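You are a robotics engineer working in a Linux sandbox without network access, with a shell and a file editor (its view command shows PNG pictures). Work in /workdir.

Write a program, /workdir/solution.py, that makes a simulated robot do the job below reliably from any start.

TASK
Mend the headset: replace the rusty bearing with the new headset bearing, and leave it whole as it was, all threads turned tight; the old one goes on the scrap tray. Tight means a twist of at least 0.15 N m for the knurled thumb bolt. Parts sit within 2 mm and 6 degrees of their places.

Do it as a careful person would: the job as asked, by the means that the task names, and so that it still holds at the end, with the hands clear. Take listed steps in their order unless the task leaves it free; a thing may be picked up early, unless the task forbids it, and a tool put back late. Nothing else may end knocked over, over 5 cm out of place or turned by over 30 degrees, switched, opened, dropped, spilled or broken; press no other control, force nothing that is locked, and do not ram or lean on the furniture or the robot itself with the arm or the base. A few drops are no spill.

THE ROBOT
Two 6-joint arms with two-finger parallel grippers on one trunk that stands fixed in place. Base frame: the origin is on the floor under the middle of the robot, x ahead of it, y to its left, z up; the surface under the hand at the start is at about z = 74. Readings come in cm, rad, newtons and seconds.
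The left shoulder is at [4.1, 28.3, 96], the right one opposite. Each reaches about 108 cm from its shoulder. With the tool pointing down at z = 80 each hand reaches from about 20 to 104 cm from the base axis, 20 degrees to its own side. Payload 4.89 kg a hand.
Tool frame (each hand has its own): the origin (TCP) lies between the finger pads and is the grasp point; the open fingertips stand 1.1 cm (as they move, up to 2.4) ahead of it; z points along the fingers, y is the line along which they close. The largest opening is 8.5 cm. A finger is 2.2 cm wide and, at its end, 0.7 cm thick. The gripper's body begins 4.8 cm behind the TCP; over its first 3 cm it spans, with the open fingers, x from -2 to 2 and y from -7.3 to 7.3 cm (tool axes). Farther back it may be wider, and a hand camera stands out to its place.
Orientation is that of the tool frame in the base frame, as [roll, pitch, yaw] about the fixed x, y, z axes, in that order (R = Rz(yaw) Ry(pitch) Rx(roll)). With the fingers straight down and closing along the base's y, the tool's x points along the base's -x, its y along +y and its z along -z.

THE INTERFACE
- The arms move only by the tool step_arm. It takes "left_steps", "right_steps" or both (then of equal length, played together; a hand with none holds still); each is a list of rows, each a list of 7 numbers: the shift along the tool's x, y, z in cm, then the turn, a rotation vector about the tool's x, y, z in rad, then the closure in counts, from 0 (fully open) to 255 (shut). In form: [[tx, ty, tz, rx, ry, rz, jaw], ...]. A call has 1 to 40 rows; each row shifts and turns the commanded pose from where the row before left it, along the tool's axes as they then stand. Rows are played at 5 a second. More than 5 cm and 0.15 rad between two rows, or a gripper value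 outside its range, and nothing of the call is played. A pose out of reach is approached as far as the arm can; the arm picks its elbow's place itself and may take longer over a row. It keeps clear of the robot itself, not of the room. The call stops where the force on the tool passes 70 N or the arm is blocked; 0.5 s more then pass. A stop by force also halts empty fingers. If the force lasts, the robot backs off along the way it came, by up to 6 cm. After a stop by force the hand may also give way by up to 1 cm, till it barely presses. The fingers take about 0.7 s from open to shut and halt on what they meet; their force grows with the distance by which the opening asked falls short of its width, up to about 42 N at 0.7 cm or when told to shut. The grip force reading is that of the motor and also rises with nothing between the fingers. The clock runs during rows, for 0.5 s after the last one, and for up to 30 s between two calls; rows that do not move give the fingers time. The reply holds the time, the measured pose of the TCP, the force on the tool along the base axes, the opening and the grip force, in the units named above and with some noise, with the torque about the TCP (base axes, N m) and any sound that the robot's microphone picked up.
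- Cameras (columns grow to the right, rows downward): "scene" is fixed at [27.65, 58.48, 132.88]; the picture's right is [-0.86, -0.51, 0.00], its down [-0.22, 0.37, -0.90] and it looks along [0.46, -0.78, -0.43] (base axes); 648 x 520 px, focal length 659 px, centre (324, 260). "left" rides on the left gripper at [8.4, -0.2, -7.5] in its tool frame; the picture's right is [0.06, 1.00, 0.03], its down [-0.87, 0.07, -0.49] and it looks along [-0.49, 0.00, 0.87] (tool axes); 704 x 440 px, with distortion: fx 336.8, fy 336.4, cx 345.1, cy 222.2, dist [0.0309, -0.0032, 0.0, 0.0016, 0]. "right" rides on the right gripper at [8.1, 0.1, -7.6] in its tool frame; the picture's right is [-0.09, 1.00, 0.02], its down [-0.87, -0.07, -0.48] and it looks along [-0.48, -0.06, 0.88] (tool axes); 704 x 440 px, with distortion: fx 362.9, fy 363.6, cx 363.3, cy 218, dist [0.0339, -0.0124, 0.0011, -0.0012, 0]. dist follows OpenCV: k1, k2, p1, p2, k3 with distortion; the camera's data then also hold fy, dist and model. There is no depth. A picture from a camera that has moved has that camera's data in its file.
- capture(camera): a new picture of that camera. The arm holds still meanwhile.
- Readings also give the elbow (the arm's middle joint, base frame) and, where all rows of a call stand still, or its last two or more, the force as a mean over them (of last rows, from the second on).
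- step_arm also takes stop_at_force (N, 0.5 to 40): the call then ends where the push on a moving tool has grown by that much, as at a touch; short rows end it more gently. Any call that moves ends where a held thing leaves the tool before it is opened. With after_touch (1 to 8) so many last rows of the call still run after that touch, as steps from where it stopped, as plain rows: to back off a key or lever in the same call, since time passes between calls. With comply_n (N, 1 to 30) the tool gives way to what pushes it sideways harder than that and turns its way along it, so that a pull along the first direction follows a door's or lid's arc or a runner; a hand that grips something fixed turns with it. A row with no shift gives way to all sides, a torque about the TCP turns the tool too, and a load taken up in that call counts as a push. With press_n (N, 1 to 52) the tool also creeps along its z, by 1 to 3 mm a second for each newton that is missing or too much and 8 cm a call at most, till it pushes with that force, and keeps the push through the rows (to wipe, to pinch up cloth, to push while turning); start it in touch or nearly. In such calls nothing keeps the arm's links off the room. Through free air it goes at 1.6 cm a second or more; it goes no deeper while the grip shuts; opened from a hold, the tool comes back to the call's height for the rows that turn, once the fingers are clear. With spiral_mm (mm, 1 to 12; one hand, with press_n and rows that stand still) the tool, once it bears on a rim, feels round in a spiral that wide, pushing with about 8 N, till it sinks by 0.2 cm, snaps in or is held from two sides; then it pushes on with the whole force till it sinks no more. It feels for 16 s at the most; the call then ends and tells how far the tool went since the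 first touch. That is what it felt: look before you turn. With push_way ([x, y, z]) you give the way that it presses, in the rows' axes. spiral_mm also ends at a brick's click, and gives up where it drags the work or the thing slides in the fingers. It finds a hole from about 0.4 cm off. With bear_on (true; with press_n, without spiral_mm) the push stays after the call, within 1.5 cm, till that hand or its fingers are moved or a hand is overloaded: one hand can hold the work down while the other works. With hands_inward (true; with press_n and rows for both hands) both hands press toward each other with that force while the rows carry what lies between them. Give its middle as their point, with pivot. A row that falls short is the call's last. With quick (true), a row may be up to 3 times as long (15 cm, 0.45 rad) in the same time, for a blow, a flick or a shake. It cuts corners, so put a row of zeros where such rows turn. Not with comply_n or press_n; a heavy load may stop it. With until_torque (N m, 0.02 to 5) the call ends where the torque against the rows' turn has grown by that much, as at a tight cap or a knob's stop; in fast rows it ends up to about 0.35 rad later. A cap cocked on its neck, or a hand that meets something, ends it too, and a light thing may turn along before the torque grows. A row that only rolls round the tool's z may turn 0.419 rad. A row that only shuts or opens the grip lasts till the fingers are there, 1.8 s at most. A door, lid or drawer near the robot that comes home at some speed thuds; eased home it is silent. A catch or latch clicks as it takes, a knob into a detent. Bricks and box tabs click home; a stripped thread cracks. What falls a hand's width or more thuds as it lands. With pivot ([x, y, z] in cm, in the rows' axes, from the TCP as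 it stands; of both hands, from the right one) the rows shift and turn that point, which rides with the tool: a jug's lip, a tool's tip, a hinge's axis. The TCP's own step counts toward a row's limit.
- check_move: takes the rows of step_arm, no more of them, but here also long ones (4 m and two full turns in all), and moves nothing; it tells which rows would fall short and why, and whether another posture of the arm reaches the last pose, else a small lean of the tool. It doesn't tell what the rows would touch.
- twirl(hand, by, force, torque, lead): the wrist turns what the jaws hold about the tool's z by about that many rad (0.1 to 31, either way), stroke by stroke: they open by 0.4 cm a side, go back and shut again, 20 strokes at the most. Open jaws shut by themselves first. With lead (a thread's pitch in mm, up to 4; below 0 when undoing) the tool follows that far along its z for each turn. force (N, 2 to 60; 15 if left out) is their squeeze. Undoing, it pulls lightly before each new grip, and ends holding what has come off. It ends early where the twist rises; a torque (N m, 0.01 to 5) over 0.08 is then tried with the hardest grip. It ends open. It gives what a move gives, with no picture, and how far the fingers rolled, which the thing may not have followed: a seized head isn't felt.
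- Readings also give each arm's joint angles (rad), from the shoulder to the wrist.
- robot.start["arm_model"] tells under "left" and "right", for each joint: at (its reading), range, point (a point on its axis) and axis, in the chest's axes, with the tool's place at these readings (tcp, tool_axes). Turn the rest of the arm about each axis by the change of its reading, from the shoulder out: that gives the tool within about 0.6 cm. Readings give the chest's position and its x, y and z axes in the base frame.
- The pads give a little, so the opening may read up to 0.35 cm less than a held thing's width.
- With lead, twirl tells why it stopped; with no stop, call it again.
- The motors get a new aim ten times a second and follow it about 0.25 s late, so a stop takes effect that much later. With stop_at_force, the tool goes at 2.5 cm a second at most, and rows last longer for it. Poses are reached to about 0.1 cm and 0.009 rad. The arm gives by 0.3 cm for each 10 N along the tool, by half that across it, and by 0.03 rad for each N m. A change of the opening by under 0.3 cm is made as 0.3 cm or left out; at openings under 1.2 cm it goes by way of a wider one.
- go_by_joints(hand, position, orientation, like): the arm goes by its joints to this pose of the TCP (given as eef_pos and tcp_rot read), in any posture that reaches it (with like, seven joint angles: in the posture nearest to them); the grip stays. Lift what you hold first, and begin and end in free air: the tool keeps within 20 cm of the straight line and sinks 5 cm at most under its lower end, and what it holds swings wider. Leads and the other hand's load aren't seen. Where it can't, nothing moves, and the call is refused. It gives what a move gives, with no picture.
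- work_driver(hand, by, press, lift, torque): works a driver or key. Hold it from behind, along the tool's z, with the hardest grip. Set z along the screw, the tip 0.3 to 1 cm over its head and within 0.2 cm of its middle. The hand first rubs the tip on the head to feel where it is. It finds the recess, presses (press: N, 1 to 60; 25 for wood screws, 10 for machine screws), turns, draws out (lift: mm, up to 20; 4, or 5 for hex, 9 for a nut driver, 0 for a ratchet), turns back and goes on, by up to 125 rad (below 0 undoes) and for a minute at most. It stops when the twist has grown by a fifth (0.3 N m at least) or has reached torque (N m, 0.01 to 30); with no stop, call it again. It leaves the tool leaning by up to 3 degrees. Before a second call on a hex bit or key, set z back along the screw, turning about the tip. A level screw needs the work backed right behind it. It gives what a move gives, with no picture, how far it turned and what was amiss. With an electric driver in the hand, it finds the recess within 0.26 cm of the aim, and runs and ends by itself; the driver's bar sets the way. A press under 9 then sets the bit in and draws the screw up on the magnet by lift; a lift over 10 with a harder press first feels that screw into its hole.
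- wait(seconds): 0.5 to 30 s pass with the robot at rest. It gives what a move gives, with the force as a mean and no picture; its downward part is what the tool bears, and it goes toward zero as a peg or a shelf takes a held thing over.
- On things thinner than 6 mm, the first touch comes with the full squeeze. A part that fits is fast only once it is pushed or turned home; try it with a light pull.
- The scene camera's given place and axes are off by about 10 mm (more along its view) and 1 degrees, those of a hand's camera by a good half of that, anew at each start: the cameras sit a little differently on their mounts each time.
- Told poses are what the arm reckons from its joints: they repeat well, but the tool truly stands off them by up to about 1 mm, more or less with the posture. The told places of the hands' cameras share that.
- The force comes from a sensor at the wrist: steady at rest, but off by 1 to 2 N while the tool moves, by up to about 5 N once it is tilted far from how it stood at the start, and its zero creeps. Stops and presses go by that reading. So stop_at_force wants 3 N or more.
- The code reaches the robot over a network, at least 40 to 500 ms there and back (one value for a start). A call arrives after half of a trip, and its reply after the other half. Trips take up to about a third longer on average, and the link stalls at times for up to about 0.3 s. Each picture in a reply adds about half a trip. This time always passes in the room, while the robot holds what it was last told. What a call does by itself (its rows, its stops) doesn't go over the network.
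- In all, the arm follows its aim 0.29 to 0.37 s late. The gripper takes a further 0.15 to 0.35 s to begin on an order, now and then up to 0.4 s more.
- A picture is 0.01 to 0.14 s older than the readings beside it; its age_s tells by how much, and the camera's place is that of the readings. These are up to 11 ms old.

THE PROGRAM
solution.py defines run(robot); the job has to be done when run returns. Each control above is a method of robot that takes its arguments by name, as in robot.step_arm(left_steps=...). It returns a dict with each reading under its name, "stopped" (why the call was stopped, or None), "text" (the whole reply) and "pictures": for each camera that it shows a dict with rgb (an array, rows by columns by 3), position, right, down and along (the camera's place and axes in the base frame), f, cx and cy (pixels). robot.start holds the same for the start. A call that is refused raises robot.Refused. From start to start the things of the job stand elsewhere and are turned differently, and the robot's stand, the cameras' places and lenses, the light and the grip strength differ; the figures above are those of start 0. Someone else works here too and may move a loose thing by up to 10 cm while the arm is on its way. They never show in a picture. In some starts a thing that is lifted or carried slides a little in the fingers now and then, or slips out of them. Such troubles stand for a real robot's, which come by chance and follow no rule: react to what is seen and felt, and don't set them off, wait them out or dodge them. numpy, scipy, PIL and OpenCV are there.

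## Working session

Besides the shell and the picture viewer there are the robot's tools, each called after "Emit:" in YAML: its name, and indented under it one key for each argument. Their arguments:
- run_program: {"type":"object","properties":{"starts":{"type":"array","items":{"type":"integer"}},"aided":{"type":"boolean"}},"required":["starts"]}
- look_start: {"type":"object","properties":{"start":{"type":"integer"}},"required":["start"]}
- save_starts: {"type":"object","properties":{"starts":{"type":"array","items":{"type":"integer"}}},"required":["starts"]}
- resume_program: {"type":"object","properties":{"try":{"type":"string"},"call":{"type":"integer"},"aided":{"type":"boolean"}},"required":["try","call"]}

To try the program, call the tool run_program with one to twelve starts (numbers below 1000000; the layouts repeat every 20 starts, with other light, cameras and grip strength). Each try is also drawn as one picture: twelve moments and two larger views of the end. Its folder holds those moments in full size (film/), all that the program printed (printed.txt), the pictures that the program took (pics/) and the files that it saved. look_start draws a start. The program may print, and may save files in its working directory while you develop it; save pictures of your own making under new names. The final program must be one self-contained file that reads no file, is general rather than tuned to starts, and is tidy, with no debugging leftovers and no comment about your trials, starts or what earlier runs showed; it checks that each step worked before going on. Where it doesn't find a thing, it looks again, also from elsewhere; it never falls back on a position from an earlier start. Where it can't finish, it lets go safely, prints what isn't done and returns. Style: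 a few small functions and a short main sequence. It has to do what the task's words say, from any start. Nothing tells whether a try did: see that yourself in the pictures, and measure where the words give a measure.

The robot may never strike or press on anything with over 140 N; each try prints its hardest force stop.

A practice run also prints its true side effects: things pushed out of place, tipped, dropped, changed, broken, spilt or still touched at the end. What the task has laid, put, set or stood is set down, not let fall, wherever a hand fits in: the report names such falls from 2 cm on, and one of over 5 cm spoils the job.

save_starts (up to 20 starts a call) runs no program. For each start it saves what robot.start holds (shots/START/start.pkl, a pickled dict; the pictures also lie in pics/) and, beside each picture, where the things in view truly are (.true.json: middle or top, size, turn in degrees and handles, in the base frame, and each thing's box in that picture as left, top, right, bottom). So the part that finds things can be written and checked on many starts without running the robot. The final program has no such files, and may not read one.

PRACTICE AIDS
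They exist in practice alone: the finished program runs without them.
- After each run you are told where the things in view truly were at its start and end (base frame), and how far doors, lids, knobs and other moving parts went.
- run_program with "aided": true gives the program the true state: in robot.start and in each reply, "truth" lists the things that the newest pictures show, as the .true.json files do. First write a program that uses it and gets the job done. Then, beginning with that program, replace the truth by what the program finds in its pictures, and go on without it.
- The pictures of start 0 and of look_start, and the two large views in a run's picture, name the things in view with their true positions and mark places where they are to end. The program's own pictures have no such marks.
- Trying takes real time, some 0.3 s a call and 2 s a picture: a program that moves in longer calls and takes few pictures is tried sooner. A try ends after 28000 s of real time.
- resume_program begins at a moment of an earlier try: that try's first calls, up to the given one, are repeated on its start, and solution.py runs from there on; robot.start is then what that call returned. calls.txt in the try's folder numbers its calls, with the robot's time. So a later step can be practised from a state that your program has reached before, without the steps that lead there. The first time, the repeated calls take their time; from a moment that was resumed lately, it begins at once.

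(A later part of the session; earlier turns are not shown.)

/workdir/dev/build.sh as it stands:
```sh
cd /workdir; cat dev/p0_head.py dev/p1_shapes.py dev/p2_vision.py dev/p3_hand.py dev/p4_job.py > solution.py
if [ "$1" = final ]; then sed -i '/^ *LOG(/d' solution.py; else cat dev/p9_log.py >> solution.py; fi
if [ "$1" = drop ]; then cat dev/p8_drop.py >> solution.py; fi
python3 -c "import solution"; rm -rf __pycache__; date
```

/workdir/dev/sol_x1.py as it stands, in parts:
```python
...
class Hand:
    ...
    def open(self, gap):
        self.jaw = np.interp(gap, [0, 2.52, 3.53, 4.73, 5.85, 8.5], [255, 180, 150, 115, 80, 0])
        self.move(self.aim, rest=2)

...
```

```bash
cd /workdir; bash dev/build.sh final; grep -n "LOG\|TRUTH\|TRUE(\|open(\|pickle" solution.py; awk 'length>120{print FILENAME": "FNR}' solution.py; python3 -m pyflakes solution.py 2>&1 | head; python3 - <<'E'
import ast,re,collections
s=open('solution.py').read(); t=ast.parse(s)
names=[n.name for n in ast.walk(t) if isinstance(n,(ast.FunctionDef,ast.ClassDef))]
for n in t.body:
    if isinstance(n,ast.Assign):
        for x in ast.walk(n.targets[0]):
            if isinstance(x,ast.Name): names.append(x.id)
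print([n for n in names if len(re.findall(r'\b'+n+r'\b',s))<2])
E
wc -l solution.py; cp solution.py dev/sol_033_final.py
```

```text
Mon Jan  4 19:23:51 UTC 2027
python3.13: No module named pyflakes
['run']
1019 solution.py
```

Emit:
run_program:
  starts: [232,233,234,235,236,237,238,239,240,241,242,243]

```text
start 232: the program ran to its end; ended at 1247 s after 403 calls; force stops 0; side effects: none; picture: runs/033_start232/film.png
truly, at the start (base frame, cm): headset bearing middle [74.3, 8.4, 76.4], turned 94.0 degrees; head tube middle [55.6, -4.2, 84.5], turned -93.0 degrees; bearing cover middle [55.5, -5.9, 89.4], turned -93.0 degrees; headset spacer middle [55.5, -5.9, 90.5], turned -93.0 degrees; handlebar stem middle [55.4, -8.0, 93.1], turned -93.0 degrees; top cap middle [55.5, -5.9, 95.0], turned -93.0 degrees; knurled thumb bolt middle [55.5, -5.9, 95.2], turned -93.0 degrees; scrap tray middle [77.7, -1.5, 75.3], turned -88.0 degrees; fork stand middle [55.5, -5.9, 85.0], turned -93.0 degrees; headset board middle [54.6, -6.8, 76.1], turned -87.0 degrees; headset leaflet middle [84.4, -30.0, 87.3], turned -84.0 degrees
truly, at the end (base frame, cm): headset bearing middle [55.5, -5.9, 80.2], turned 94.0 degrees; head tube middle [55.5, -4.2, 84.5], turned -93.0 degrees; bearing cover middle [55.5, -5.9, 89.4], turned -93.0 degrees; handlebar stem middle [55.4, -8.0, 93.1], turned -93.0 degrees; rusty bearing middle [77.5, -1.5, 74.8], turned -167.0 degrees; scrap tray middle [77.7, -1.5, 75.3], turned -88.0 degrees; yellow cycling jersey middle [65.5, -63.3, 77.5], its own corners (two of the hem, then the upper outer ends) [[68.3, -69.1, 74.2], [63.3, -64.4, 74.2], [65.8, -52.6, 74.2], [69.2, -60.6, 74.1]], the middle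 of its top edge [67.5, -61.5, 81.7], 17% lying open
The headset is mended.

start 233: the program ran to its end; ended at 1319 s after 444 calls; force stops 0; side effects: none; picture: runs/033_start233/film.png
truly, at the start (base frame, cm): headset bearing middle [79.7, 6.4, 76.0], turned 94.0 degrees; head tube middle [62.8, -4.9, 84.1], turned -106.0 degrees; bearing cover middle [62.3, -6.4, 89.1], turned -106.0 degrees; headset spacer middle [62.3, -6.4, 90.1], turned -106.0 degrees; handlebar stem middle [61.7, -8.5, 92.7], turned -106.0 degrees; top cap middle [62.3, -6.5, 94.7], turned -106.0 degrees; knurled thumb bolt middle [62.3, -6.4, 94.8], turned -106.0 degrees; scrap tray middle [91.6, 11.9, 75.0], turned 135.0 degrees; fork stand middle [62.3, -6.4, 84.7], turned -106.0 degrees
truly, at the end (base frame, cm): headset bearing middle [62.4, -6.4, 79.8], turned 94.0 degrees; head tube middle [62.9, -4.8, 84.1], turned -107.0 degrees; bearing cover middle [62.4, -6.4, 89.1], turned -107.0 degrees; headset spacer middle [62.4, -6.4, 90.1], turned -107.0 degrees; handlebar stem middle [61.7, -8.5, 92.7], turned -108.0 degrees; top cap middle [62.4, -6.4, 94.7], turned -107.0 degrees; knurled thumb bolt middle [62.4, -6.4, 94.8], turned -97.0 degrees; rusty bearing middle [91.7, 11.8, 74.4], turned -102.0 degrees; scrap tray middle [91.6, 11.9, 75.0], turned 135.0 degrees
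The headset is mended.

start 234: the program ran to its end; ended at 1331 s after 443 calls; force stops 0; side effects: none; picture: runs/033_start234/film.png
truly, at the start (base frame, cm): headset bearing middle [74.4, -12.6, 76.6], turned 85.0 degrees; head tube middle [54.4, -22.6, 84.7], turned -104.0 degrees; bearing cover middle [54.0, -24.2, 89.6], turned -104.0 degrees; headset spacer middle [54.0, -24.2, 90.7], turned -104.0 degrees; handlebar stem middle [53.5, -26.3, 93.3], turned -104.0 degrees; top cap middle [54.0, -24.2, 95.2], turned -104.0 degrees; knurled thumb bolt middle [54.0, -24.2, 95.4], turned -104.0 degrees; scrap tray middle [89.5, -9.0, 75.6], turned 28.0 degrees; fork stand middle [54.0, -24.2, 85.3], turned -104.0 degrees
truly, at the end (base frame, cm): headset bearing middle [54.1, -24.2, 80.4], turned 84.0 degrees; head tube middle [54.5, -22.6, 84.7], turned -105.0 degrees; bearing cover middle [54.1, -24.2, 89.6], turned -105.0 degrees; headset spacer middle [54.0, -24.2, 90.7], turned -105.0 degrees; handlebar stem middle [53.6, -26.3, 93.3], turned -103.0 degrees; top cap middle [54.1, -24.2, 95.2], turned -104.0 degrees; knurled thumb bolt middle [54.0, -24.2, 95.4], turned -101.0 degrees; scrap tray middle [89.5, -9.0, 75.6], turned 28.0 degrees; fork stand middle [54.0, -24.2, 85.3], turned -104.0 degrees
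The headset is mended.

start 235: the program ran to its end; ended at 1350 s after 399 calls; force stops 0; side effects: none; picture: runs/033_start235/film.png
truly, at the start (base frame, cm): headset bearing middle [77.3, 13.1, 77.2], turned 94.0 degrees; head tube middle [61.8, 1.9, 85.2], turned -84.0 degrees; bearing cover middle [61.9, 0.2, 90.2], turned -84.0 degrees; headset spacer middle [61.9, 0.2, 91.2], turned -84.0 degrees; handlebar stem middle [62.1, -1.9, 93.8], turned -84.0 degrees; top cap middle [61.9, 0.2, 95.8], turned -84.0 degrees; knurled thumb bolt middle [61.9, 0.2, 95.9], turned -84.0 degrees; scrap tray middle [92.8, 16.3, 76.1], turned 171.0 degrees; fork stand middle [61.9, 0.2, 85.8], turned -84.0 degrees
truly, at the end (base frame, cm): headset bearing middle [62.0, 0.3, 80.9], turned 94.0 degrees; head tube middle [61.8, 2.0, 85.2], turned -84.0 degrees; bearing cover middle [61.9, 0.3, 90.2], turned -84.0 degrees; headset spacer middle [61.9, 0.3, 91.2], turned -85.0 degrees; handlebar stem middle [62.1, -1.8, 93.8], turned -84.0 degrees; top cap middle [62.0, 0.3, 95.8], turned -87.0 degrees; knurled thumb bolt middle [61.9, 0.3, 95.9], turned -85.0 degrees; rusty bearing middle [92.8, 16.4, 75.5], turned -84.0 degrees; scrap tray middle [92.8, 16.3, 76.1], turned 171.0 degrees; yellow cycling jersey middle [69.1, -58.7, 78.3], its own corners (two of the hem, then the upper outer ends) [[72.1, -64.4, 74.9], [67.0, -59.8, 74.9], [69.4, -48.0, 74.9], [72.9, -55.9, 74.9]], the middle of its top edge [71.2, -56.9, 82.5], 17% lying open
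The headset is mended.

start 236: the program ran to its end; ended at 1393 s after 443 calls; force stops 0; side effects: none; picture: runs/033_start236/film.png
truly, at the start (base frame, cm): headset bearing middle [76.6, 7.8, 75.8], turned 92.0 degrees; head tube middle [58.3, -6.2, 83.9], turned -103.0 degrees; bearing cover middle [57.9, -7.8, 88.8], turned -103.0 degrees; headset spacer middle [57.9, -7.8, 89.9], turned -103.0 degrees; handlebar stem middle [57.5, -9.9, 92.5], turned -103.0 degrees; top cap middle [57.9, -7.8, 94.4], turned -103.0 degrees; knurled thumb bolt middle [57.9, -7.8, 94.6], turned -103.0 degrees; scrap tray middle [89.7, 7.3, 74.7], turned 125.0 degrees; fork stand middle [57.9, -7.8, 84.4], turned -103.0 degrees
truly, at the end (base frame, cm): headset bearing middle [58.0, -7.8, 79.6], turned 93.0 degrees; head tube middle [58.4, -6.2, 83.9], turned -103.0 degrees; bearing cover middle [58.0, -7.8, 88.8], turned -103.0 degrees; headset spacer middle [58.0, -7.8, 89.9], turned -103.0 degrees; handlebar stem middle [57.5, -9.9, 92.5], turned -103.0 degrees; top cap middle [57.9, -7.8, 94.4], turned -103.0 degrees; knurled thumb bolt middle [58.0, -7.8, 94.6], turned 53.0 degrees; rusty bearing middle [89.8, 7.0, 74.2], turned -118.0 degrees; scrap tray middle [89.7, 7.3, 74.7], turned 125.0 degrees; yellow cycling jersey middle [65.0, -63.5, 76.9], its own corners (two of the hem, then the upper outer ends) [[67.7, -69.4, 73.6], [62.8, -64.5, 73.6], [65.8, -52.9, 73.6], [68.9, -60.9, 73.5]], the middle of its top edge [67.1, -61.8, 81.1], 17% lying open
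The headset is mended.

start 237: the program ran to its end; ended at 1230 s after 405 calls; force stops 0; side effects: none; picture: runs/033_start237/film.png
truly, at the start (base frame, cm): headset bearing middle [71.9, 4.2, 77.3], turned 93.0 degrees; head tube middle [53.2, -8.2, 85.4], turned -71.0 degrees; bearing cover middle [53.7, -9.8, 90.3], turned -71.0 degrees; headset spacer middle [53.7, -9.8, 91.4], turned -71.0 degrees; handlebar stem middle [54.4, -11.8, 94.0], turned -71.0 degrees; top cap middle [53.8, -9.8, 95.9], turned -71.0 degrees; knurled thumb bolt middle [53.7, -9.8, 96.1], turned -71.0 degrees; scrap tray middle [84.2, 13.1, 76.2], turned -171.0 degrees; fork stand middle [53.7, -9.8, 85.9], turned -71.0 degrees
truly, at the end (base frame, cm): headset bearing middle [53.7, -9.7, 81.1], turned 92.0 degrees; head tube middle [53.3, -8.2, 85.4], turned -71.0 degrees; bearing cover middle [53.8, -9.7, 90.3], turned -71.0 degrees; headset spacer middle [53.8, -9.7, 91.4], turned -65.0 degrees; handlebar stem middle [54.5, -11.8, 94.0], turned -71.0 degrees; top cap middle [53.8, -9.8, 95.9], turned -71.0 degrees; knurled thumb bolt middle [53.8, -9.8, 96.1], turned -65.0 degrees; rusty bearing middle [84.2, 13.0, 75.7], turned -69.0 degrees; scrap tray middle [84.3, 13.1, 76.2], turned -171.0 degrees; yellow cycling jersey middle [61.4, -67.2, 78.4], its own corners (two of the hem, then the upper outer ends) [[64.2, -73.1, 75.1], [59.2, -68.3, 75.1], [62.1, -56.6, 75.1], [65.3, -64.6, 75.0]], the middle of its top edge [63.5, -65.5, 82.6], 17% lying open
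The headset is mended.

start 238: the program ran to its end; ended at 1301 s after 406 calls; force stops 0; side effects: none; picture: runs/033_start238/film.png
truly, at the start (base frame, cm): headset bearing middle [79.2, 7.6, 76.8], turned 85.0 degrees; head tube middle [59.0, -4.3, 84.9], turned -88.0 degrees; bearing cover middle [59.0, -6.0, 89.8], turned -88.0 degrees; headset spacer middle [59.0, -6.0, 90.8], turned -88.0 degrees; handlebar stem middle [59.1, -8.1, 93.4], turned -88.0 degrees; top cap middle [59.0, -6.0, 95.4], turned -88.0 degrees; knurled thumb bolt middle [59.0, -6.0, 95.5], turned -88.0 degrees; scrap tray middle [76.8, 24.6, 75.7], turned -95.0 degrees; fork stand middle [59.0, -6.0, 85.4], turned -88.0 degrees
truly, at the end (base frame, cm): headset bearing middle [59.1, -6.0, 80.6], turned 83.0 degrees; head tube middle [59.1, -4.3, 84.9], turned -89.0 degrees; handlebar stem middle [59.1, -8.1, 93.4], turned -89.0 degrees; rusty bearing middle [75.5, 23.8, 75.2], turned -87.0 degrees; scrap tray middle [76.8, 24.6, 75.7], turned -95.0 degrees; yellow cycling jersey middle [66.2, -63.4, 77.9], its own corners (two of the hem, then the upper outer ends) [[68.7, -69.4, 74.6], [63.9, -64.4, 74.5], [67.2, -52.9, 74.6], [70.1, -61.0, 74.5]], the middle of its top edge [68.3, -61.9, 82.1], 17% lying open
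The headset is mended.

start 239: the program ran to its end; ended at 1295 s after 406 calls; force stops 0; side effects: none; picture: runs/033_start239/film.png
truly, at the start (base frame, cm): headset bearing middle [69.8, -14.2, 75.4], turned 84.0 degrees; head tube middle [50.6, -20.1, 83.5], turned -87.0 degrees; bearing cover middle [50.7, -21.7, 88.5], turned -87.0 degrees; headset spacer middle [50.7, -21.7, 89.5], turned -87.0 degrees; handlebar stem middle [50.8, -23.9, 92.1], turned -87.0 degrees; top cap middle [50.7, -21.7, 94.1], turned -87.0 degrees; knurled thumb bolt middle [50.7, -21.7, 94.2], turned -87.0 degrees; scrap tray middle [86.7, -8.0, 74.4], turned 117.0 degrees; headset leaflet middle [80.6, -47.6, 86.4], turned -95.0 degrees; fork stand middle [50.7, -21.7, 84.1], turned -87.0 degrees
truly, at the end (base frame, cm): headset bearing middle [50.7, -21.7, 79.2], turned 83.0 degrees; head tube middle [50.6, -20.1, 83.5], turned -88.0 degrees; bearing cover middle [50.7, -21.7, 88.5], turned -88.0 degrees; headset spacer middle [50.7, -21.7, 89.5], turned -88.0 degrees; handlebar stem middle [50.8, -23.9, 92.1], turned -87.0 degrees; top cap middle [50.7, -21.7, 94.1], turned -88.0 degrees; knurled thumb bolt middle [50.7, -21.7, 94.2], turned 90.0 degrees; rusty bearing middle [85.0, -8.1, 73.8], turned -87.0 degrees; scrap tray middle [85.9, -8.6, 74.4], turned 117.0 degrees; fork stand middle [50.7, -21.7, 84.1], turned -87.0 degrees
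The headset is mended.

start 240: the program ran to its end; ended at 1483 s after 489 calls; force stops 0; side effects: none; picture: runs/033_start240/film.png
truly, at the start (base frame, cm): headset bearing middle [82.9, 2.2, 75.9], turned 86.0 degrees; head tube middle [63.3, -5.4, 84.0], turned -105.0 degrees; bearing cover middle [62.9, -7.0, 88.9], turned -105.0 degrees; headset spacer middle [62.9, -7.1, 89.9], turned -105.0 degrees; handlebar stem middle [62.4, -9.1, 92.5], turned -105.0 degrees; top cap middle [62.9, -7.1, 94.5], turned -105.0 degrees; knurled thumb bolt middle [62.9, -7.0, 94.6], turned -105.0 degrees; scrap tray middle [95.1, 8.3, 74.8], turned -115.0 degrees; fork stand middle [62.9, -7.0, 84.5], turned -105.0 degrees
truly, at the end (base frame, cm): headset bearing middle [62.8, -7.0, 79.7], turned 131.0 degrees; head tube middle [63.3, -5.4, 84.0], turned -105.0 degrees; bearing cover middle [62.9, -7.0, 88.9], turned -105.0 degrees; handlebar stem middle [62.3, -9.1, 92.5], turned -106.0 degrees; top cap middle [62.9, -7.0, 94.5], turned -103.0 degrees; knurled thumb bolt middle [62.9, -7.0, 94.6], turned 74.0 degrees; rusty bearing middle [95.7, 8.3, 74.3], turned -105.0 degrees; scrap tray middle [95.1, 8.3, 74.8], turned -115.0 degrees
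The headset is mended.

start 241: the program ran to its end; ended at 1234 s after 416 calls; force stops 0; side effects: none; picture: runs/033_start241/film.png
truly, at the start (base frame, cm): headset bearing middle [74.0, -9.9, 76.0], turned 89.0 degrees; head tube middle [52.5, -21.7, 84.1], turned -77.0 degrees; bearing cover middle [52.8, -23.3, 89.0], turned -77.0 degrees; headset spacer middle [52.8, -23.3, 90.0], turned -77.0 degrees; handlebar stem middle [53.3, -25.4, 92.6], turned -77.0 degrees; top cap middle [52.8, -23.3, 94.6], turned -77.0 degrees; knurled thumb bolt middle [52.8, -23.3, 94.7], turned -77.0 degrees; scrap tray middle [95.2, -7.1, 74.9], turned -178.0 degrees
truly, at the end (base frame, cm): headset bearing middle [52.8, -23.3, 79.8], turned 89.0 degrees; head tube middle [52.5, -21.7, 84.1], turned -77.0 degrees; bearing cover middle [52.8, -23.3, 89.0], turned -77.0 degrees; headset spacer middle [52.8, -23.3, 90.0], turned -78.0 degrees; handlebar stem middle [53.3, -25.4, 92.6], turned -78.0 degrees; top cap middle [52.8, -23.3, 94.6], turned -78.0 degrees; rusty bearing middle [95.1, -7.2, 74.4], turned -78.0 degrees; scrap tray middle [95.2, -7.1, 74.9], turned -178.0 degrees; fork stand middle [52.8, -23.3, 84.6], turned -77.0 degrees; headset board middle [50.9, -25.0, 75.7], turned -94.0 degrees
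The headset is mended.

start 242: the program ran to its end; ended at 1251 s after 439 calls; force stops 0; side effects: none; picture: runs/033_start242/film.png
truly, at the start (base frame, cm): headset bearing middle [80.9, 5.5, 76.0], turned 95.0 degrees; head tube middle [64.5, -8.1, 84.1], turned -91.0 degrees; bearing cover middle [64.5, -9.8, 89.0], turned -91.0 degrees; headset spacer middle [64.5, -9.8, 90.1], turned -91.0 degrees; handlebar stem middle [64.5, -12.0, 92.7], turned -91.0 degrees; top cap middle [64.5, -9.8, 94.6], turned -91.0 degrees; knurled thumb bolt middle [64.5, -9.8, 94.8], turned -91.0 degrees; scrap tray middle [96.4, 9.8, 74.9], turned -161.0 degrees
truly, at the end (base frame, cm): headset bearing middle [64.4, -9.8, 79.8], turned 94.0 degrees; head tube middle [64.5, -8.2, 84.1], turned -92.0 degrees; bearing cover middle [64.5, -9.8, 89.0], turned -92.0 degrees; headset spacer middle [64.5, -9.8, 90.1], turned -92.0 degrees; handlebar stem middle [64.4, -11.9, 92.7], turned -93.0 degrees; top cap middle [64.5, -9.8, 94.6], turned -90.0 degrees; knurled thumb bolt middle [64.5, -9.8, 94.8], turned 87.0 degrees; rusty bearing middle [96.2, 9.9, 74.4], turned -91.0 degrees; scrap tray middle [96.4, 9.8, 74.9], turned -161.0 degrees
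The headset is mended.

start 243: the program ran to its end; ended at 1379 s after 434 calls; force stops 0; side effects: none; picture: runs/033_start243/film.png
truly, at the start (base frame, cm): headset bearing middle [76.1, 0.6, 76.7], turned 95.0 degrees; head tube middle [60.7, -10.5, 84.8], turned -85.0 degrees; bearing cover middle [60.9, -12.1, 89.8], turned -85.0 degrees; headset spacer middle [60.9, -12.1, 90.8], turned -85.0 degrees; handlebar stem middle [61.1, -14.3, 93.4], turned -85.0 degrees; top cap middle [60.9, -12.1, 95.4], turned -85.0 degrees; knurled thumb bolt middle [60.9, -12.1, 95.5], turned -85.0 degrees; scrap tray middle [79.9, 16.0, 75.7], turned 110.0 degrees; fork stand middle [60.9, -12.1, 85.4], turned -85.0 degrees
truly, at the end (base frame, cm): headset bearing middle [60.9, -12.1, 80.5], turned 94.0 degrees; head tube middle [60.7, -10.5, 84.8], turned -84.0 degrees; bearing cover middle [60.9, -12.1, 89.8], turned -84.0 degrees; headset spacer middle [60.8, -12.1, 90.8], turned -84.0 degrees; handlebar stem middle [61.1, -14.3, 93.4], turned -84.0 degrees; top cap middle [60.9, -12.2, 95.4], turned -85.0 degrees; knurled thumb bolt middle [60.9, -12.1, 95.5], turned -83.0 degrees; rusty bearing middle [79.8, 16.0, 75.1], turned -85.0 degrees; scrap tray middle [79.9, 16.0, 75.7], turned 110.0 degrees
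The headset is mended.
```

```bash
cd /workdir; ls runs/033_start232 runs/033_start232/film; sed -n 1,6p runs/033_start232/calls.txt | cut -c1-250; grep -n twirl runs/033_start232/calls.txt | cut -c1-260
```

```text
runs/033_start232:
calls.txt
film
film.png
pics
printed.txt
solution.py

runs/033_start232/film:
00_0s.png
01_30s.png
02_50s.png
03_77s.png
04_239s.png
05_351s.png
06_412s.png
07_512s.png
08_645s.png
09_801s.png
10_940s.png
11_1247s.png
1 2.4 s step_arm
2 4.2 s step_arm
3 4.4 s capture
4 6.5 s step_arm
5 6.7 s capture
6 8.7 s step_arm
42:42 168.7 s twirl
47:47 238.6 s twirl
52:52 291.2 s twirl
373:373 1096.7 s twirl
378:378 1184.9 s twirl
383:383 1203.4 s twirl
```

View /workdir/runs/033_start238/film.png

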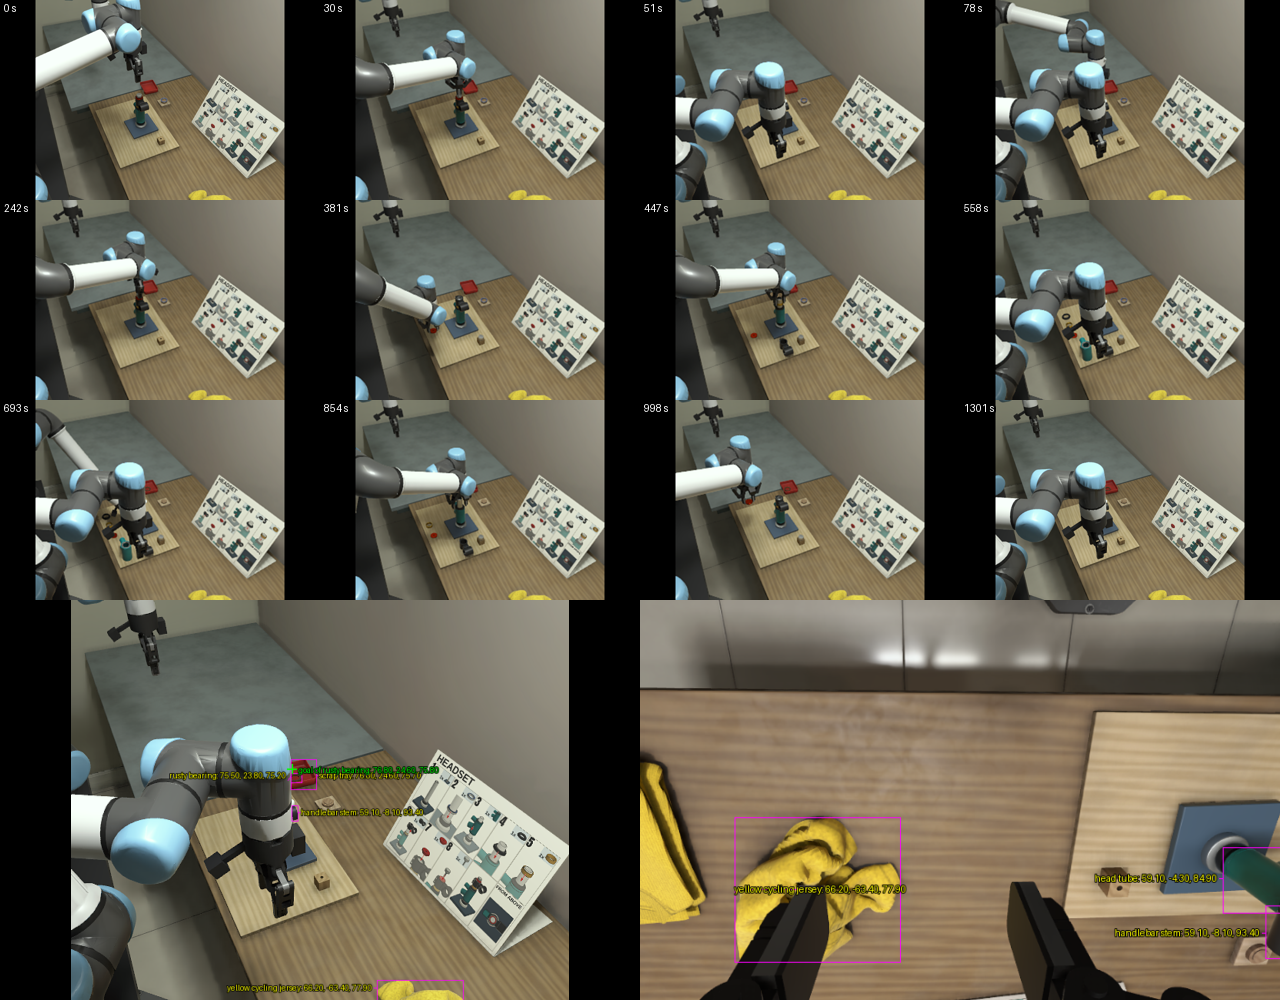

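```bash
cd /workdir; ls runs/033_start232/pics | head -80 | tr '\n' ' '; python3 - <<'E'
import glob,re
from PIL import Image, ImageDraw
W,H=420,262
sheet=Image.new('RGB',(W*4,H*6))
for k,s in enumerate(range(232,244)):
    ps=sorted(glob.glob(f'runs/033_start{s}/pics/*_right.png'))
    ls=sorted(glob.glob(f'runs/033_start{s}/pics/*_left.png'))
    for j,p in enumerate([ps[3],ps[-1]]):
        im=Image.open(p).convert('RGB').crop((142,60,562,322))
        ImageDraw.Draw(im).text((4,4),f'{s} {"start" if j==0 else "end"} {p.split("/")[-1]}',fill=(255,255,0))
        sheet.paste(im,(((k%2)*2+j)*W,(k//2)*H))
sheet.save('tmp/end033.png')
E
```

```text
000_left.json 000_left.png 000_right.json 000_right.png 000_scene.json 000_scene.png 003_right.json 003_right.png 006_right.json 006_right.png 008_right.json 008_right.png 011_right.json 011_right.png 013_right.json 013_right.png 026_right.json 026_right.png 031_left.json 031_left.png 034_left.json 034_left.png 037_left.json 037_left.png 039_left.json 039_left.png 180_left.json 180_left.png 182_left.json 182_left.png 203_left.json 203_left.png 204_left.json 204_left.png 209_left.json 209_left.png 237_right.json 237_right.png 277_right.json 277_right.png 281_right.json 281_right.png 305_right.json 305_right.png 328_right.json 328_right.png 330_right.json 330_right.png 334_right.json 334_right.png 358_right.json 358_right.png 381_right.json 381_right.png 403_right.json 403_right.png 405_right.json 405_right.png 432_right.json 432_right.png 434_right.json 434_right.png 437_right.json 437_right.png 439_right.json 439_right.png 
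```

View /workdir/tmp/end033.png

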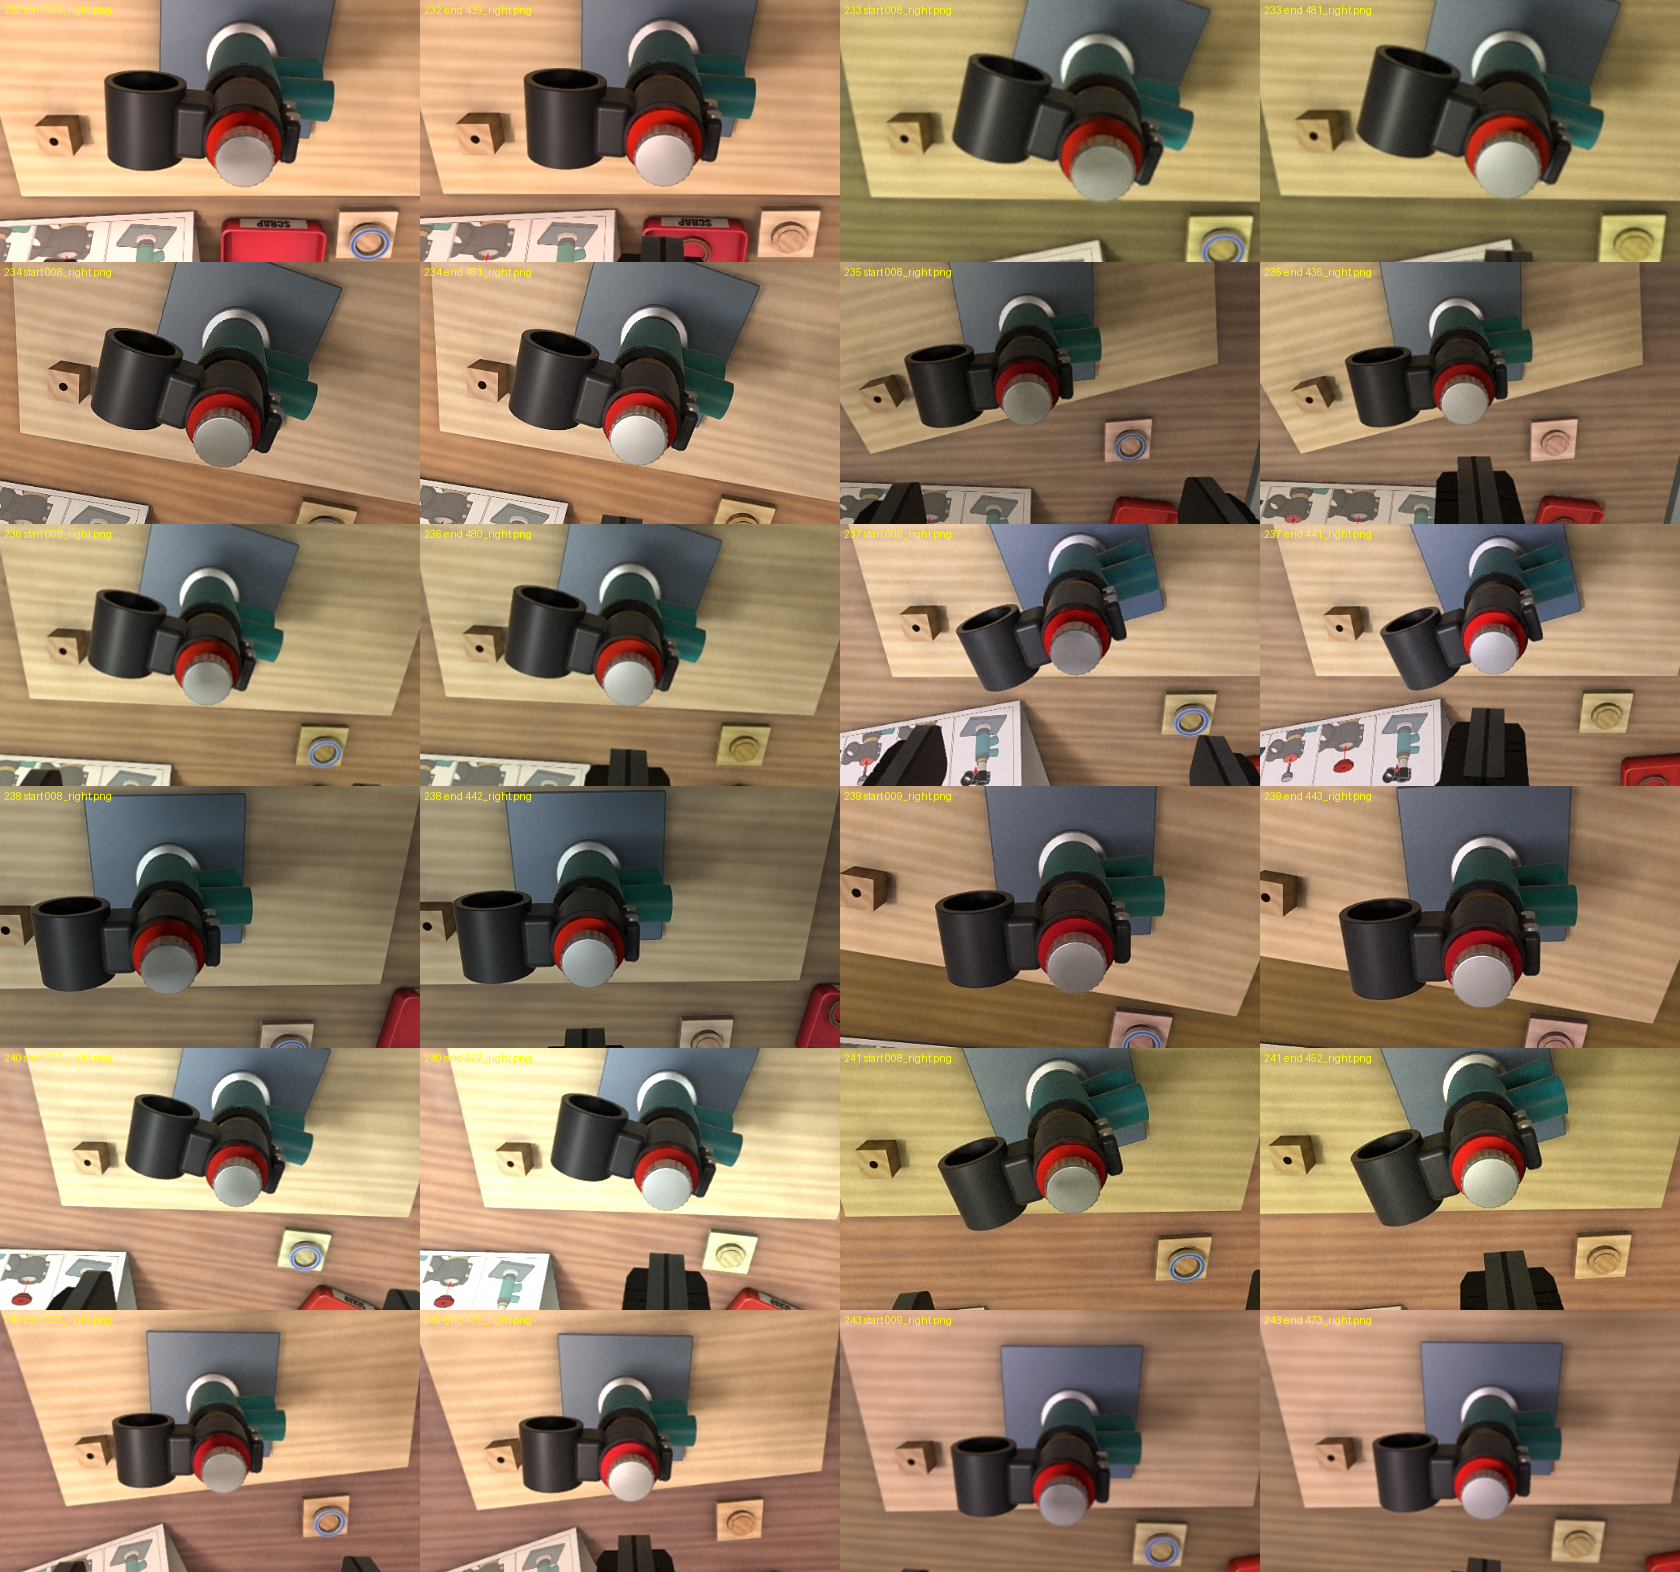

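```bash
cd /workdir; for s in $(seq 232 243); do echo -n "$s: "; ls runs/033_start$s/pics/*.png | sed 's/.*\///; s/_right.png/R/; s/_left.png/L/; s/_scene.png//' | tail -n +14 | tr '\n' ' '; echo; done; python3 - <<'E'
import glob
from PIL import Image, ImageDraw
ps=[]
for s in (239,240):
    ps+=[(s,p) for p in sorted(glob.glob(f'runs/033_start{s}/pics/*_left.png'))[5:]]
W,H=440,275
sheet=Image.new('RGB',(W*4,H*((len(ps)+3)//4)))
for k,(s,p) in enumerate(ps):
    im=Image.open(p).convert('RGB').resize((W,H)); ImageDraw.Draw(im).text((4,4),f'{s} {p.split("/")[-1]}',fill=(255,255,0))
    sheet.paste(im,((k%4)*W,(k//4)*H))
sheet.save('tmp/a.png')
E
```

```text
232: 180L 182L 203L 204L 209L 237R 277R 281R 305R 328R 330R 334R 358R 381R 403R 405R 432R 434R 437R 439R 
233: 180L 182L 197L 198L 200L 201L 203L 204L 206L 207L 209L 211L 212L 213L 215L 216L 217L 219L 240L 241L 245L 274R 320R 324R 348R 370R 373R 377R 401R 423R 445R 447R 474R 476R 479R 481R 
234: 180L 182L 203L 204L 208L 237R 274R 278R 303R 329R 331R 335R 345R 350R 372R 376R 400R 423R 445R 447R 474R 476R 479R 481R 
235: 181L 183L 204L 205L 209L 238R 272R 276R 301R 325R 327R 331R 355R 378R 400R 402R 429R 431R 434R 436R 
236: 180L 182L 203L 204L 208L 239R 283R 287R 313R 336R 338R 342R 366R 391R 444R 446R 473R 475R 478R 480R 
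237: 180L 182L 203L 204L 209L 241R 278R 282R 306R 329R 331R 335R 359R 384R 405R 407R 434R 436R 439R 441R 
238: 180L 182L 203L 204L 208L 237R 279R 284R 308R 331R 333R 337R 361R 384R 406R 408R 435R 437R 440R 442R 
239: 181L 183L 204L 205L 209L 238R 279R 284R 308R 331R 333R 337R 361R 384R 407R 409R 436R 438R 441R 443R 
240: 119R 124R 203L 206L 208L 228L 229L 234L 251L 255L 289R 332R 336R 360R 384R 386R 390R 414R 439R 491R 493R 520R 522R 525R 527R 
241: 180L 182L 184L 205L 207L 208L 210L 212L 214L 215L 219L 248R 290R 295R 319R 341R 343R 348R 372R 394R 416R 418R 445R 447R 450R 452R 
242: 181L 183L 204L 205L 209L 239R 276R 280R 307R 331R 334R 338R 362R 387R 439R 441R 468R 470R 473R 475R 
243: 182L 184L 205L 206L 210L 239R 276R 281R 305R 329R 331R 335R 359R 384R 437R 439R 466R 468R 471R 473R 
```

View /workdir/tmp/a.png

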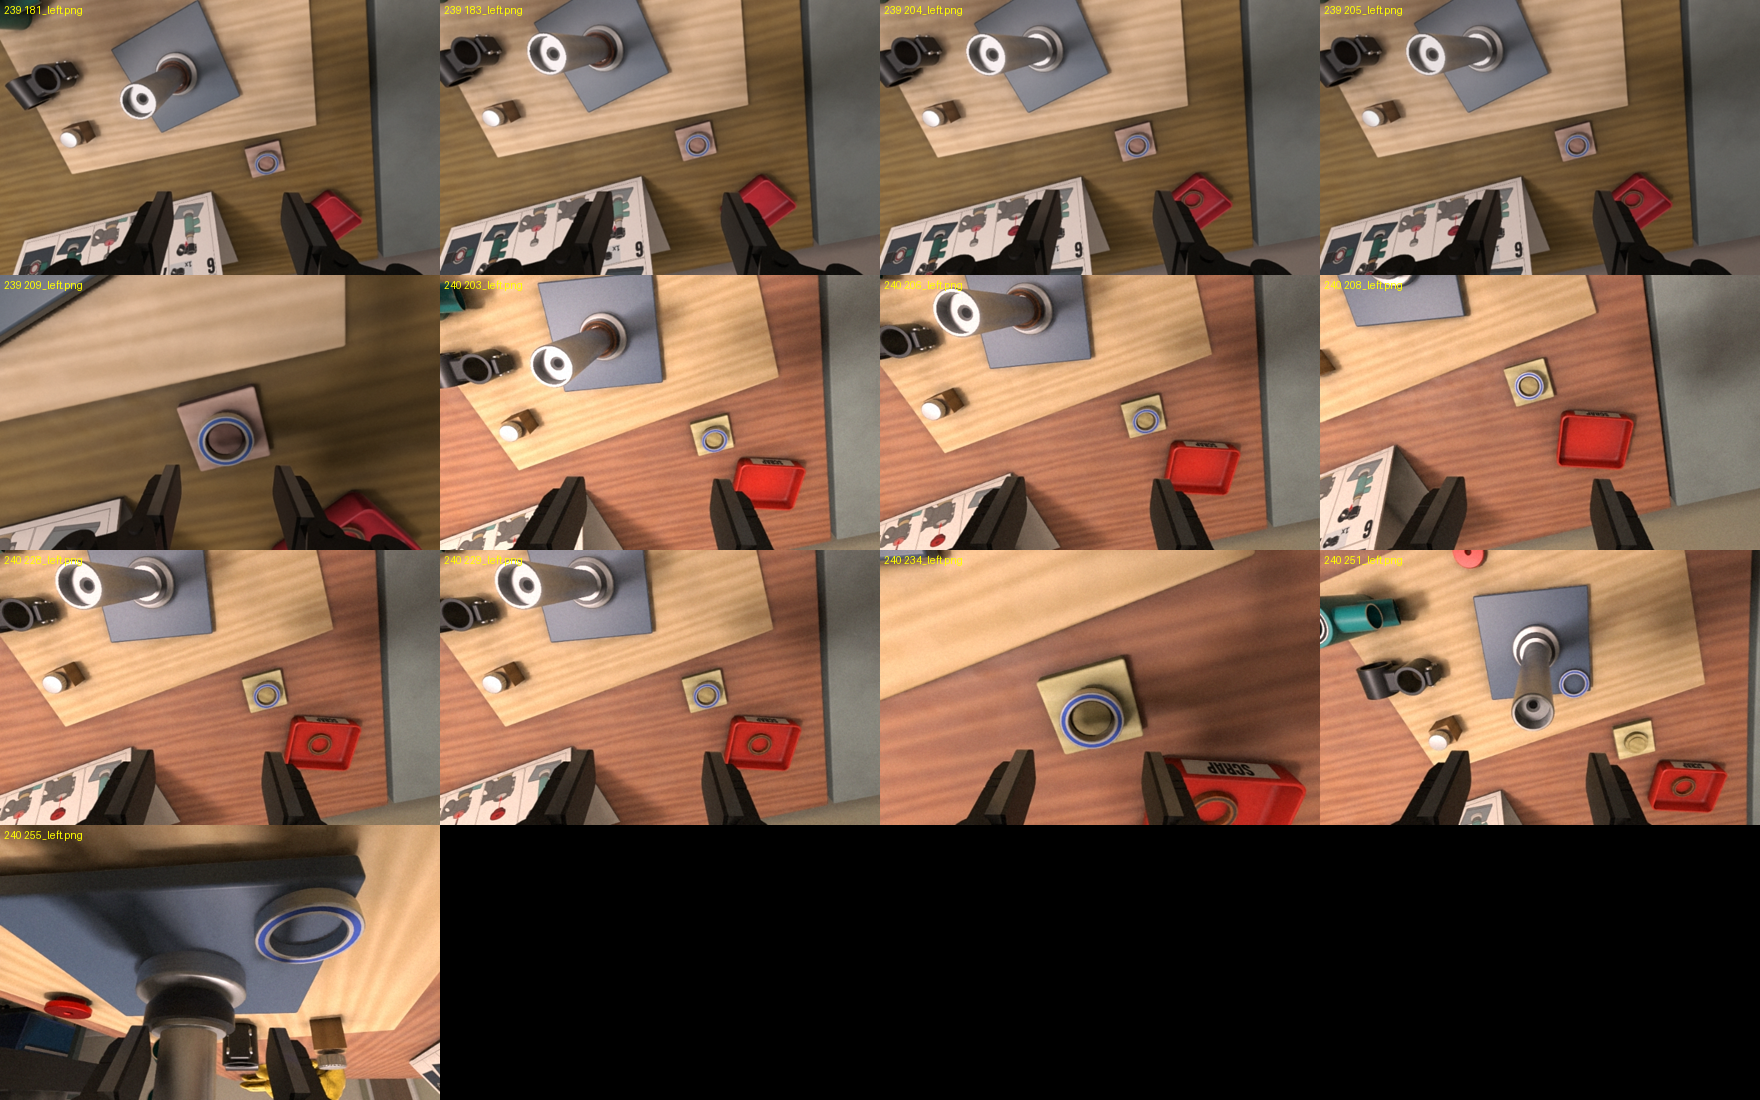

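```bash
cd /workdir; python3 - <<'E'
import glob
from PIL import Image, ImageDraw
ps=[(233,f'{n}_left') for n in (182,197,200,203,206,209,211,212,213,215,217,219,240)]+[(234,f'{n}_right') for n in (335,345,350,372,376)]+[(240,'119_right'),(240,'124_right')]+[(241,f'{n}_left') for n in (205,207,210,212,214)]
W,H=380,238
sheet=Image.new('RGB',(W*5,H*((len(ps)+4)//5)))
for k,(s,p) in enumerate(ps):
    im=Image.open(f'runs/033_start{s}/pics/{p}.png').convert('RGB').resize((W,H)); ImageDraw.Draw(im).text((4,4),f'{s} {p}',fill=(255,255,0))
    sheet.paste(im,((k%5)*W,(k//5)*H))
sheet.save('tmp/a.png')
E
```

```text
(no output)
```

View /workdir/tmp/a.png

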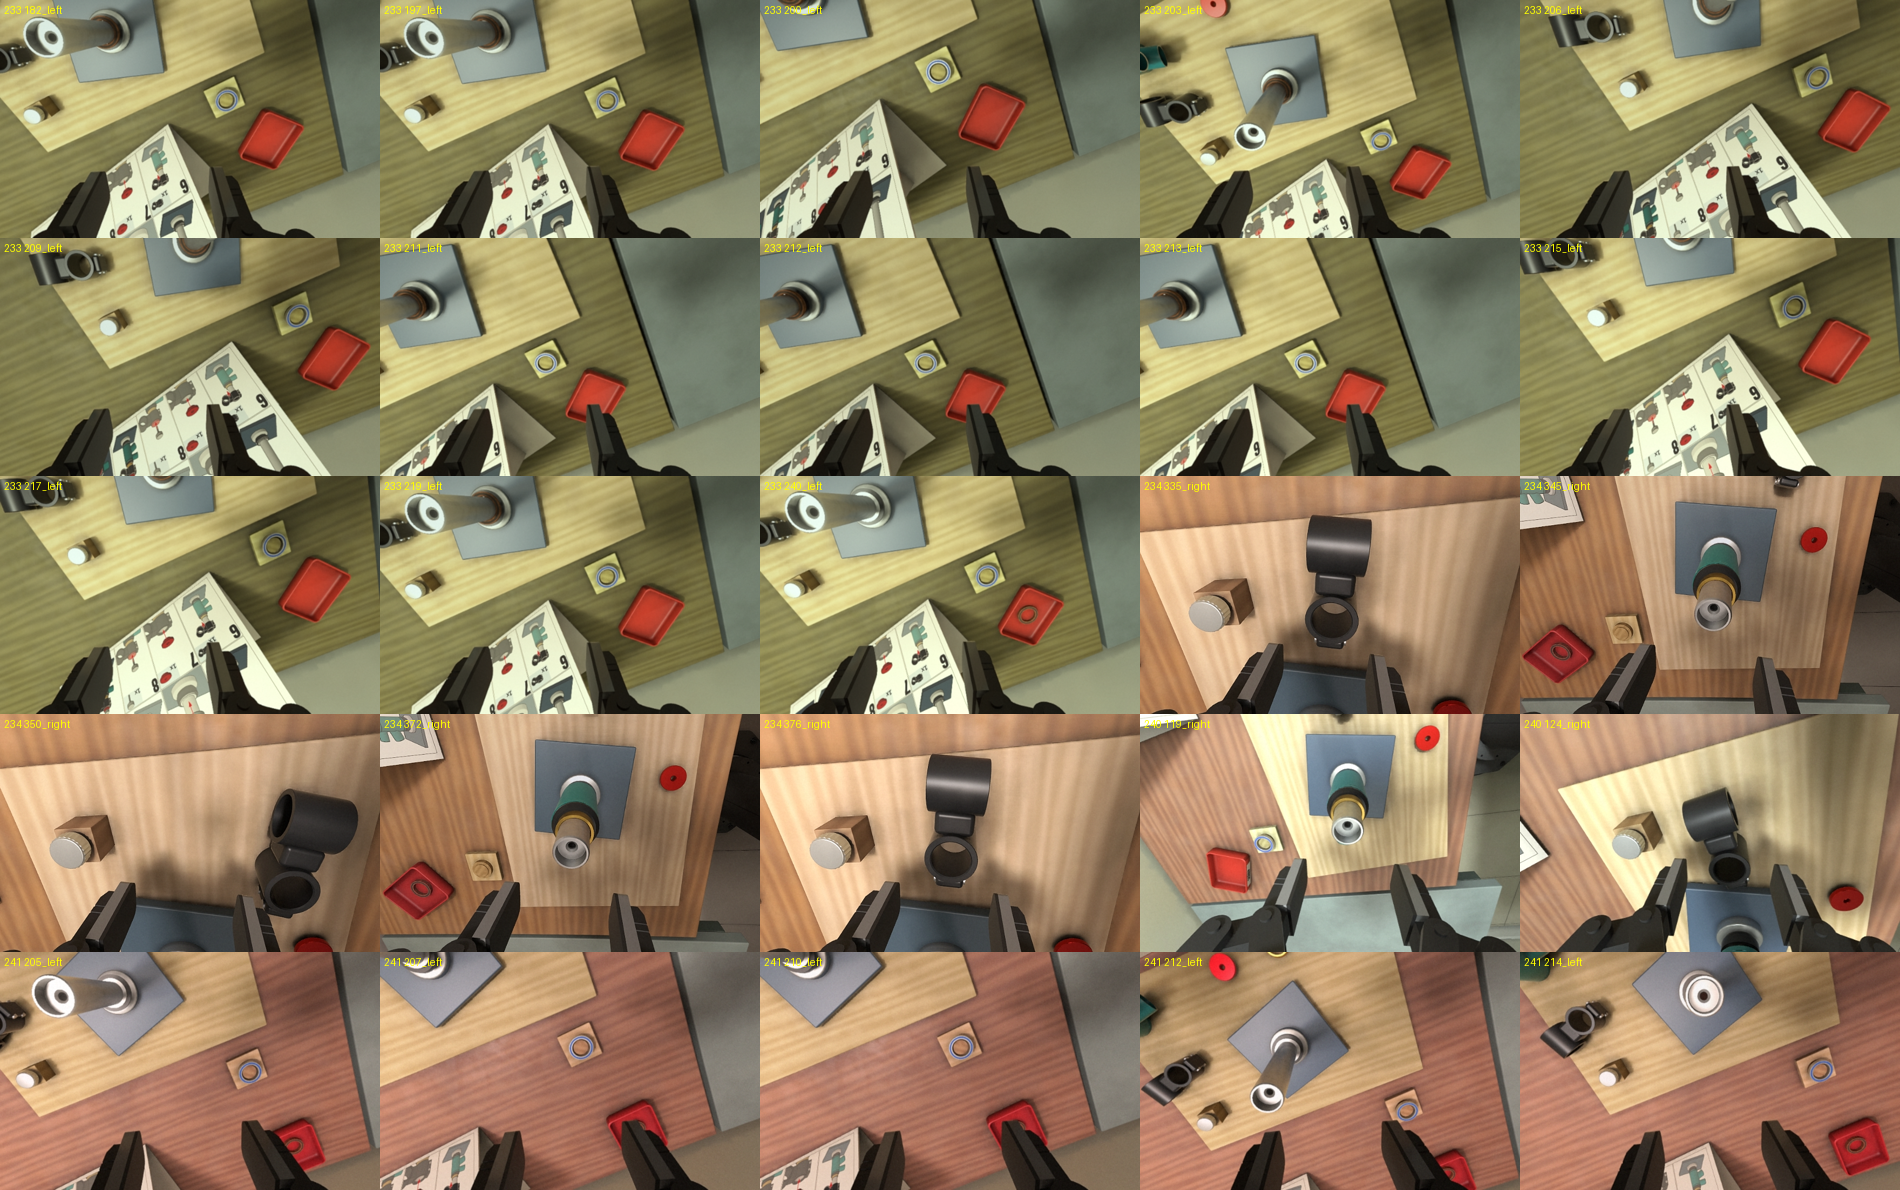

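```bash
cd /workdir; cmp solution.py runs/033_start243/solution.py && echo "solution.py is the file that was run"; grep -n "^import\|^from" solution.py; grep -nic "start [0-9]\|trial\|debug\|truth" solution.py
```

```text
solution.py is the file that was run
7:from contextlib import suppress
8:from dataclasses import dataclass
9:from itertools import chain, product
11:import cv2
12:import numpy as np
13:from scipy.ndimage import map_coordinates
14:from scipy.optimize import least_squares
15:from scipy.spatial import ConvexHull
16:from scipy.spatial.transform import Rotation
0
```

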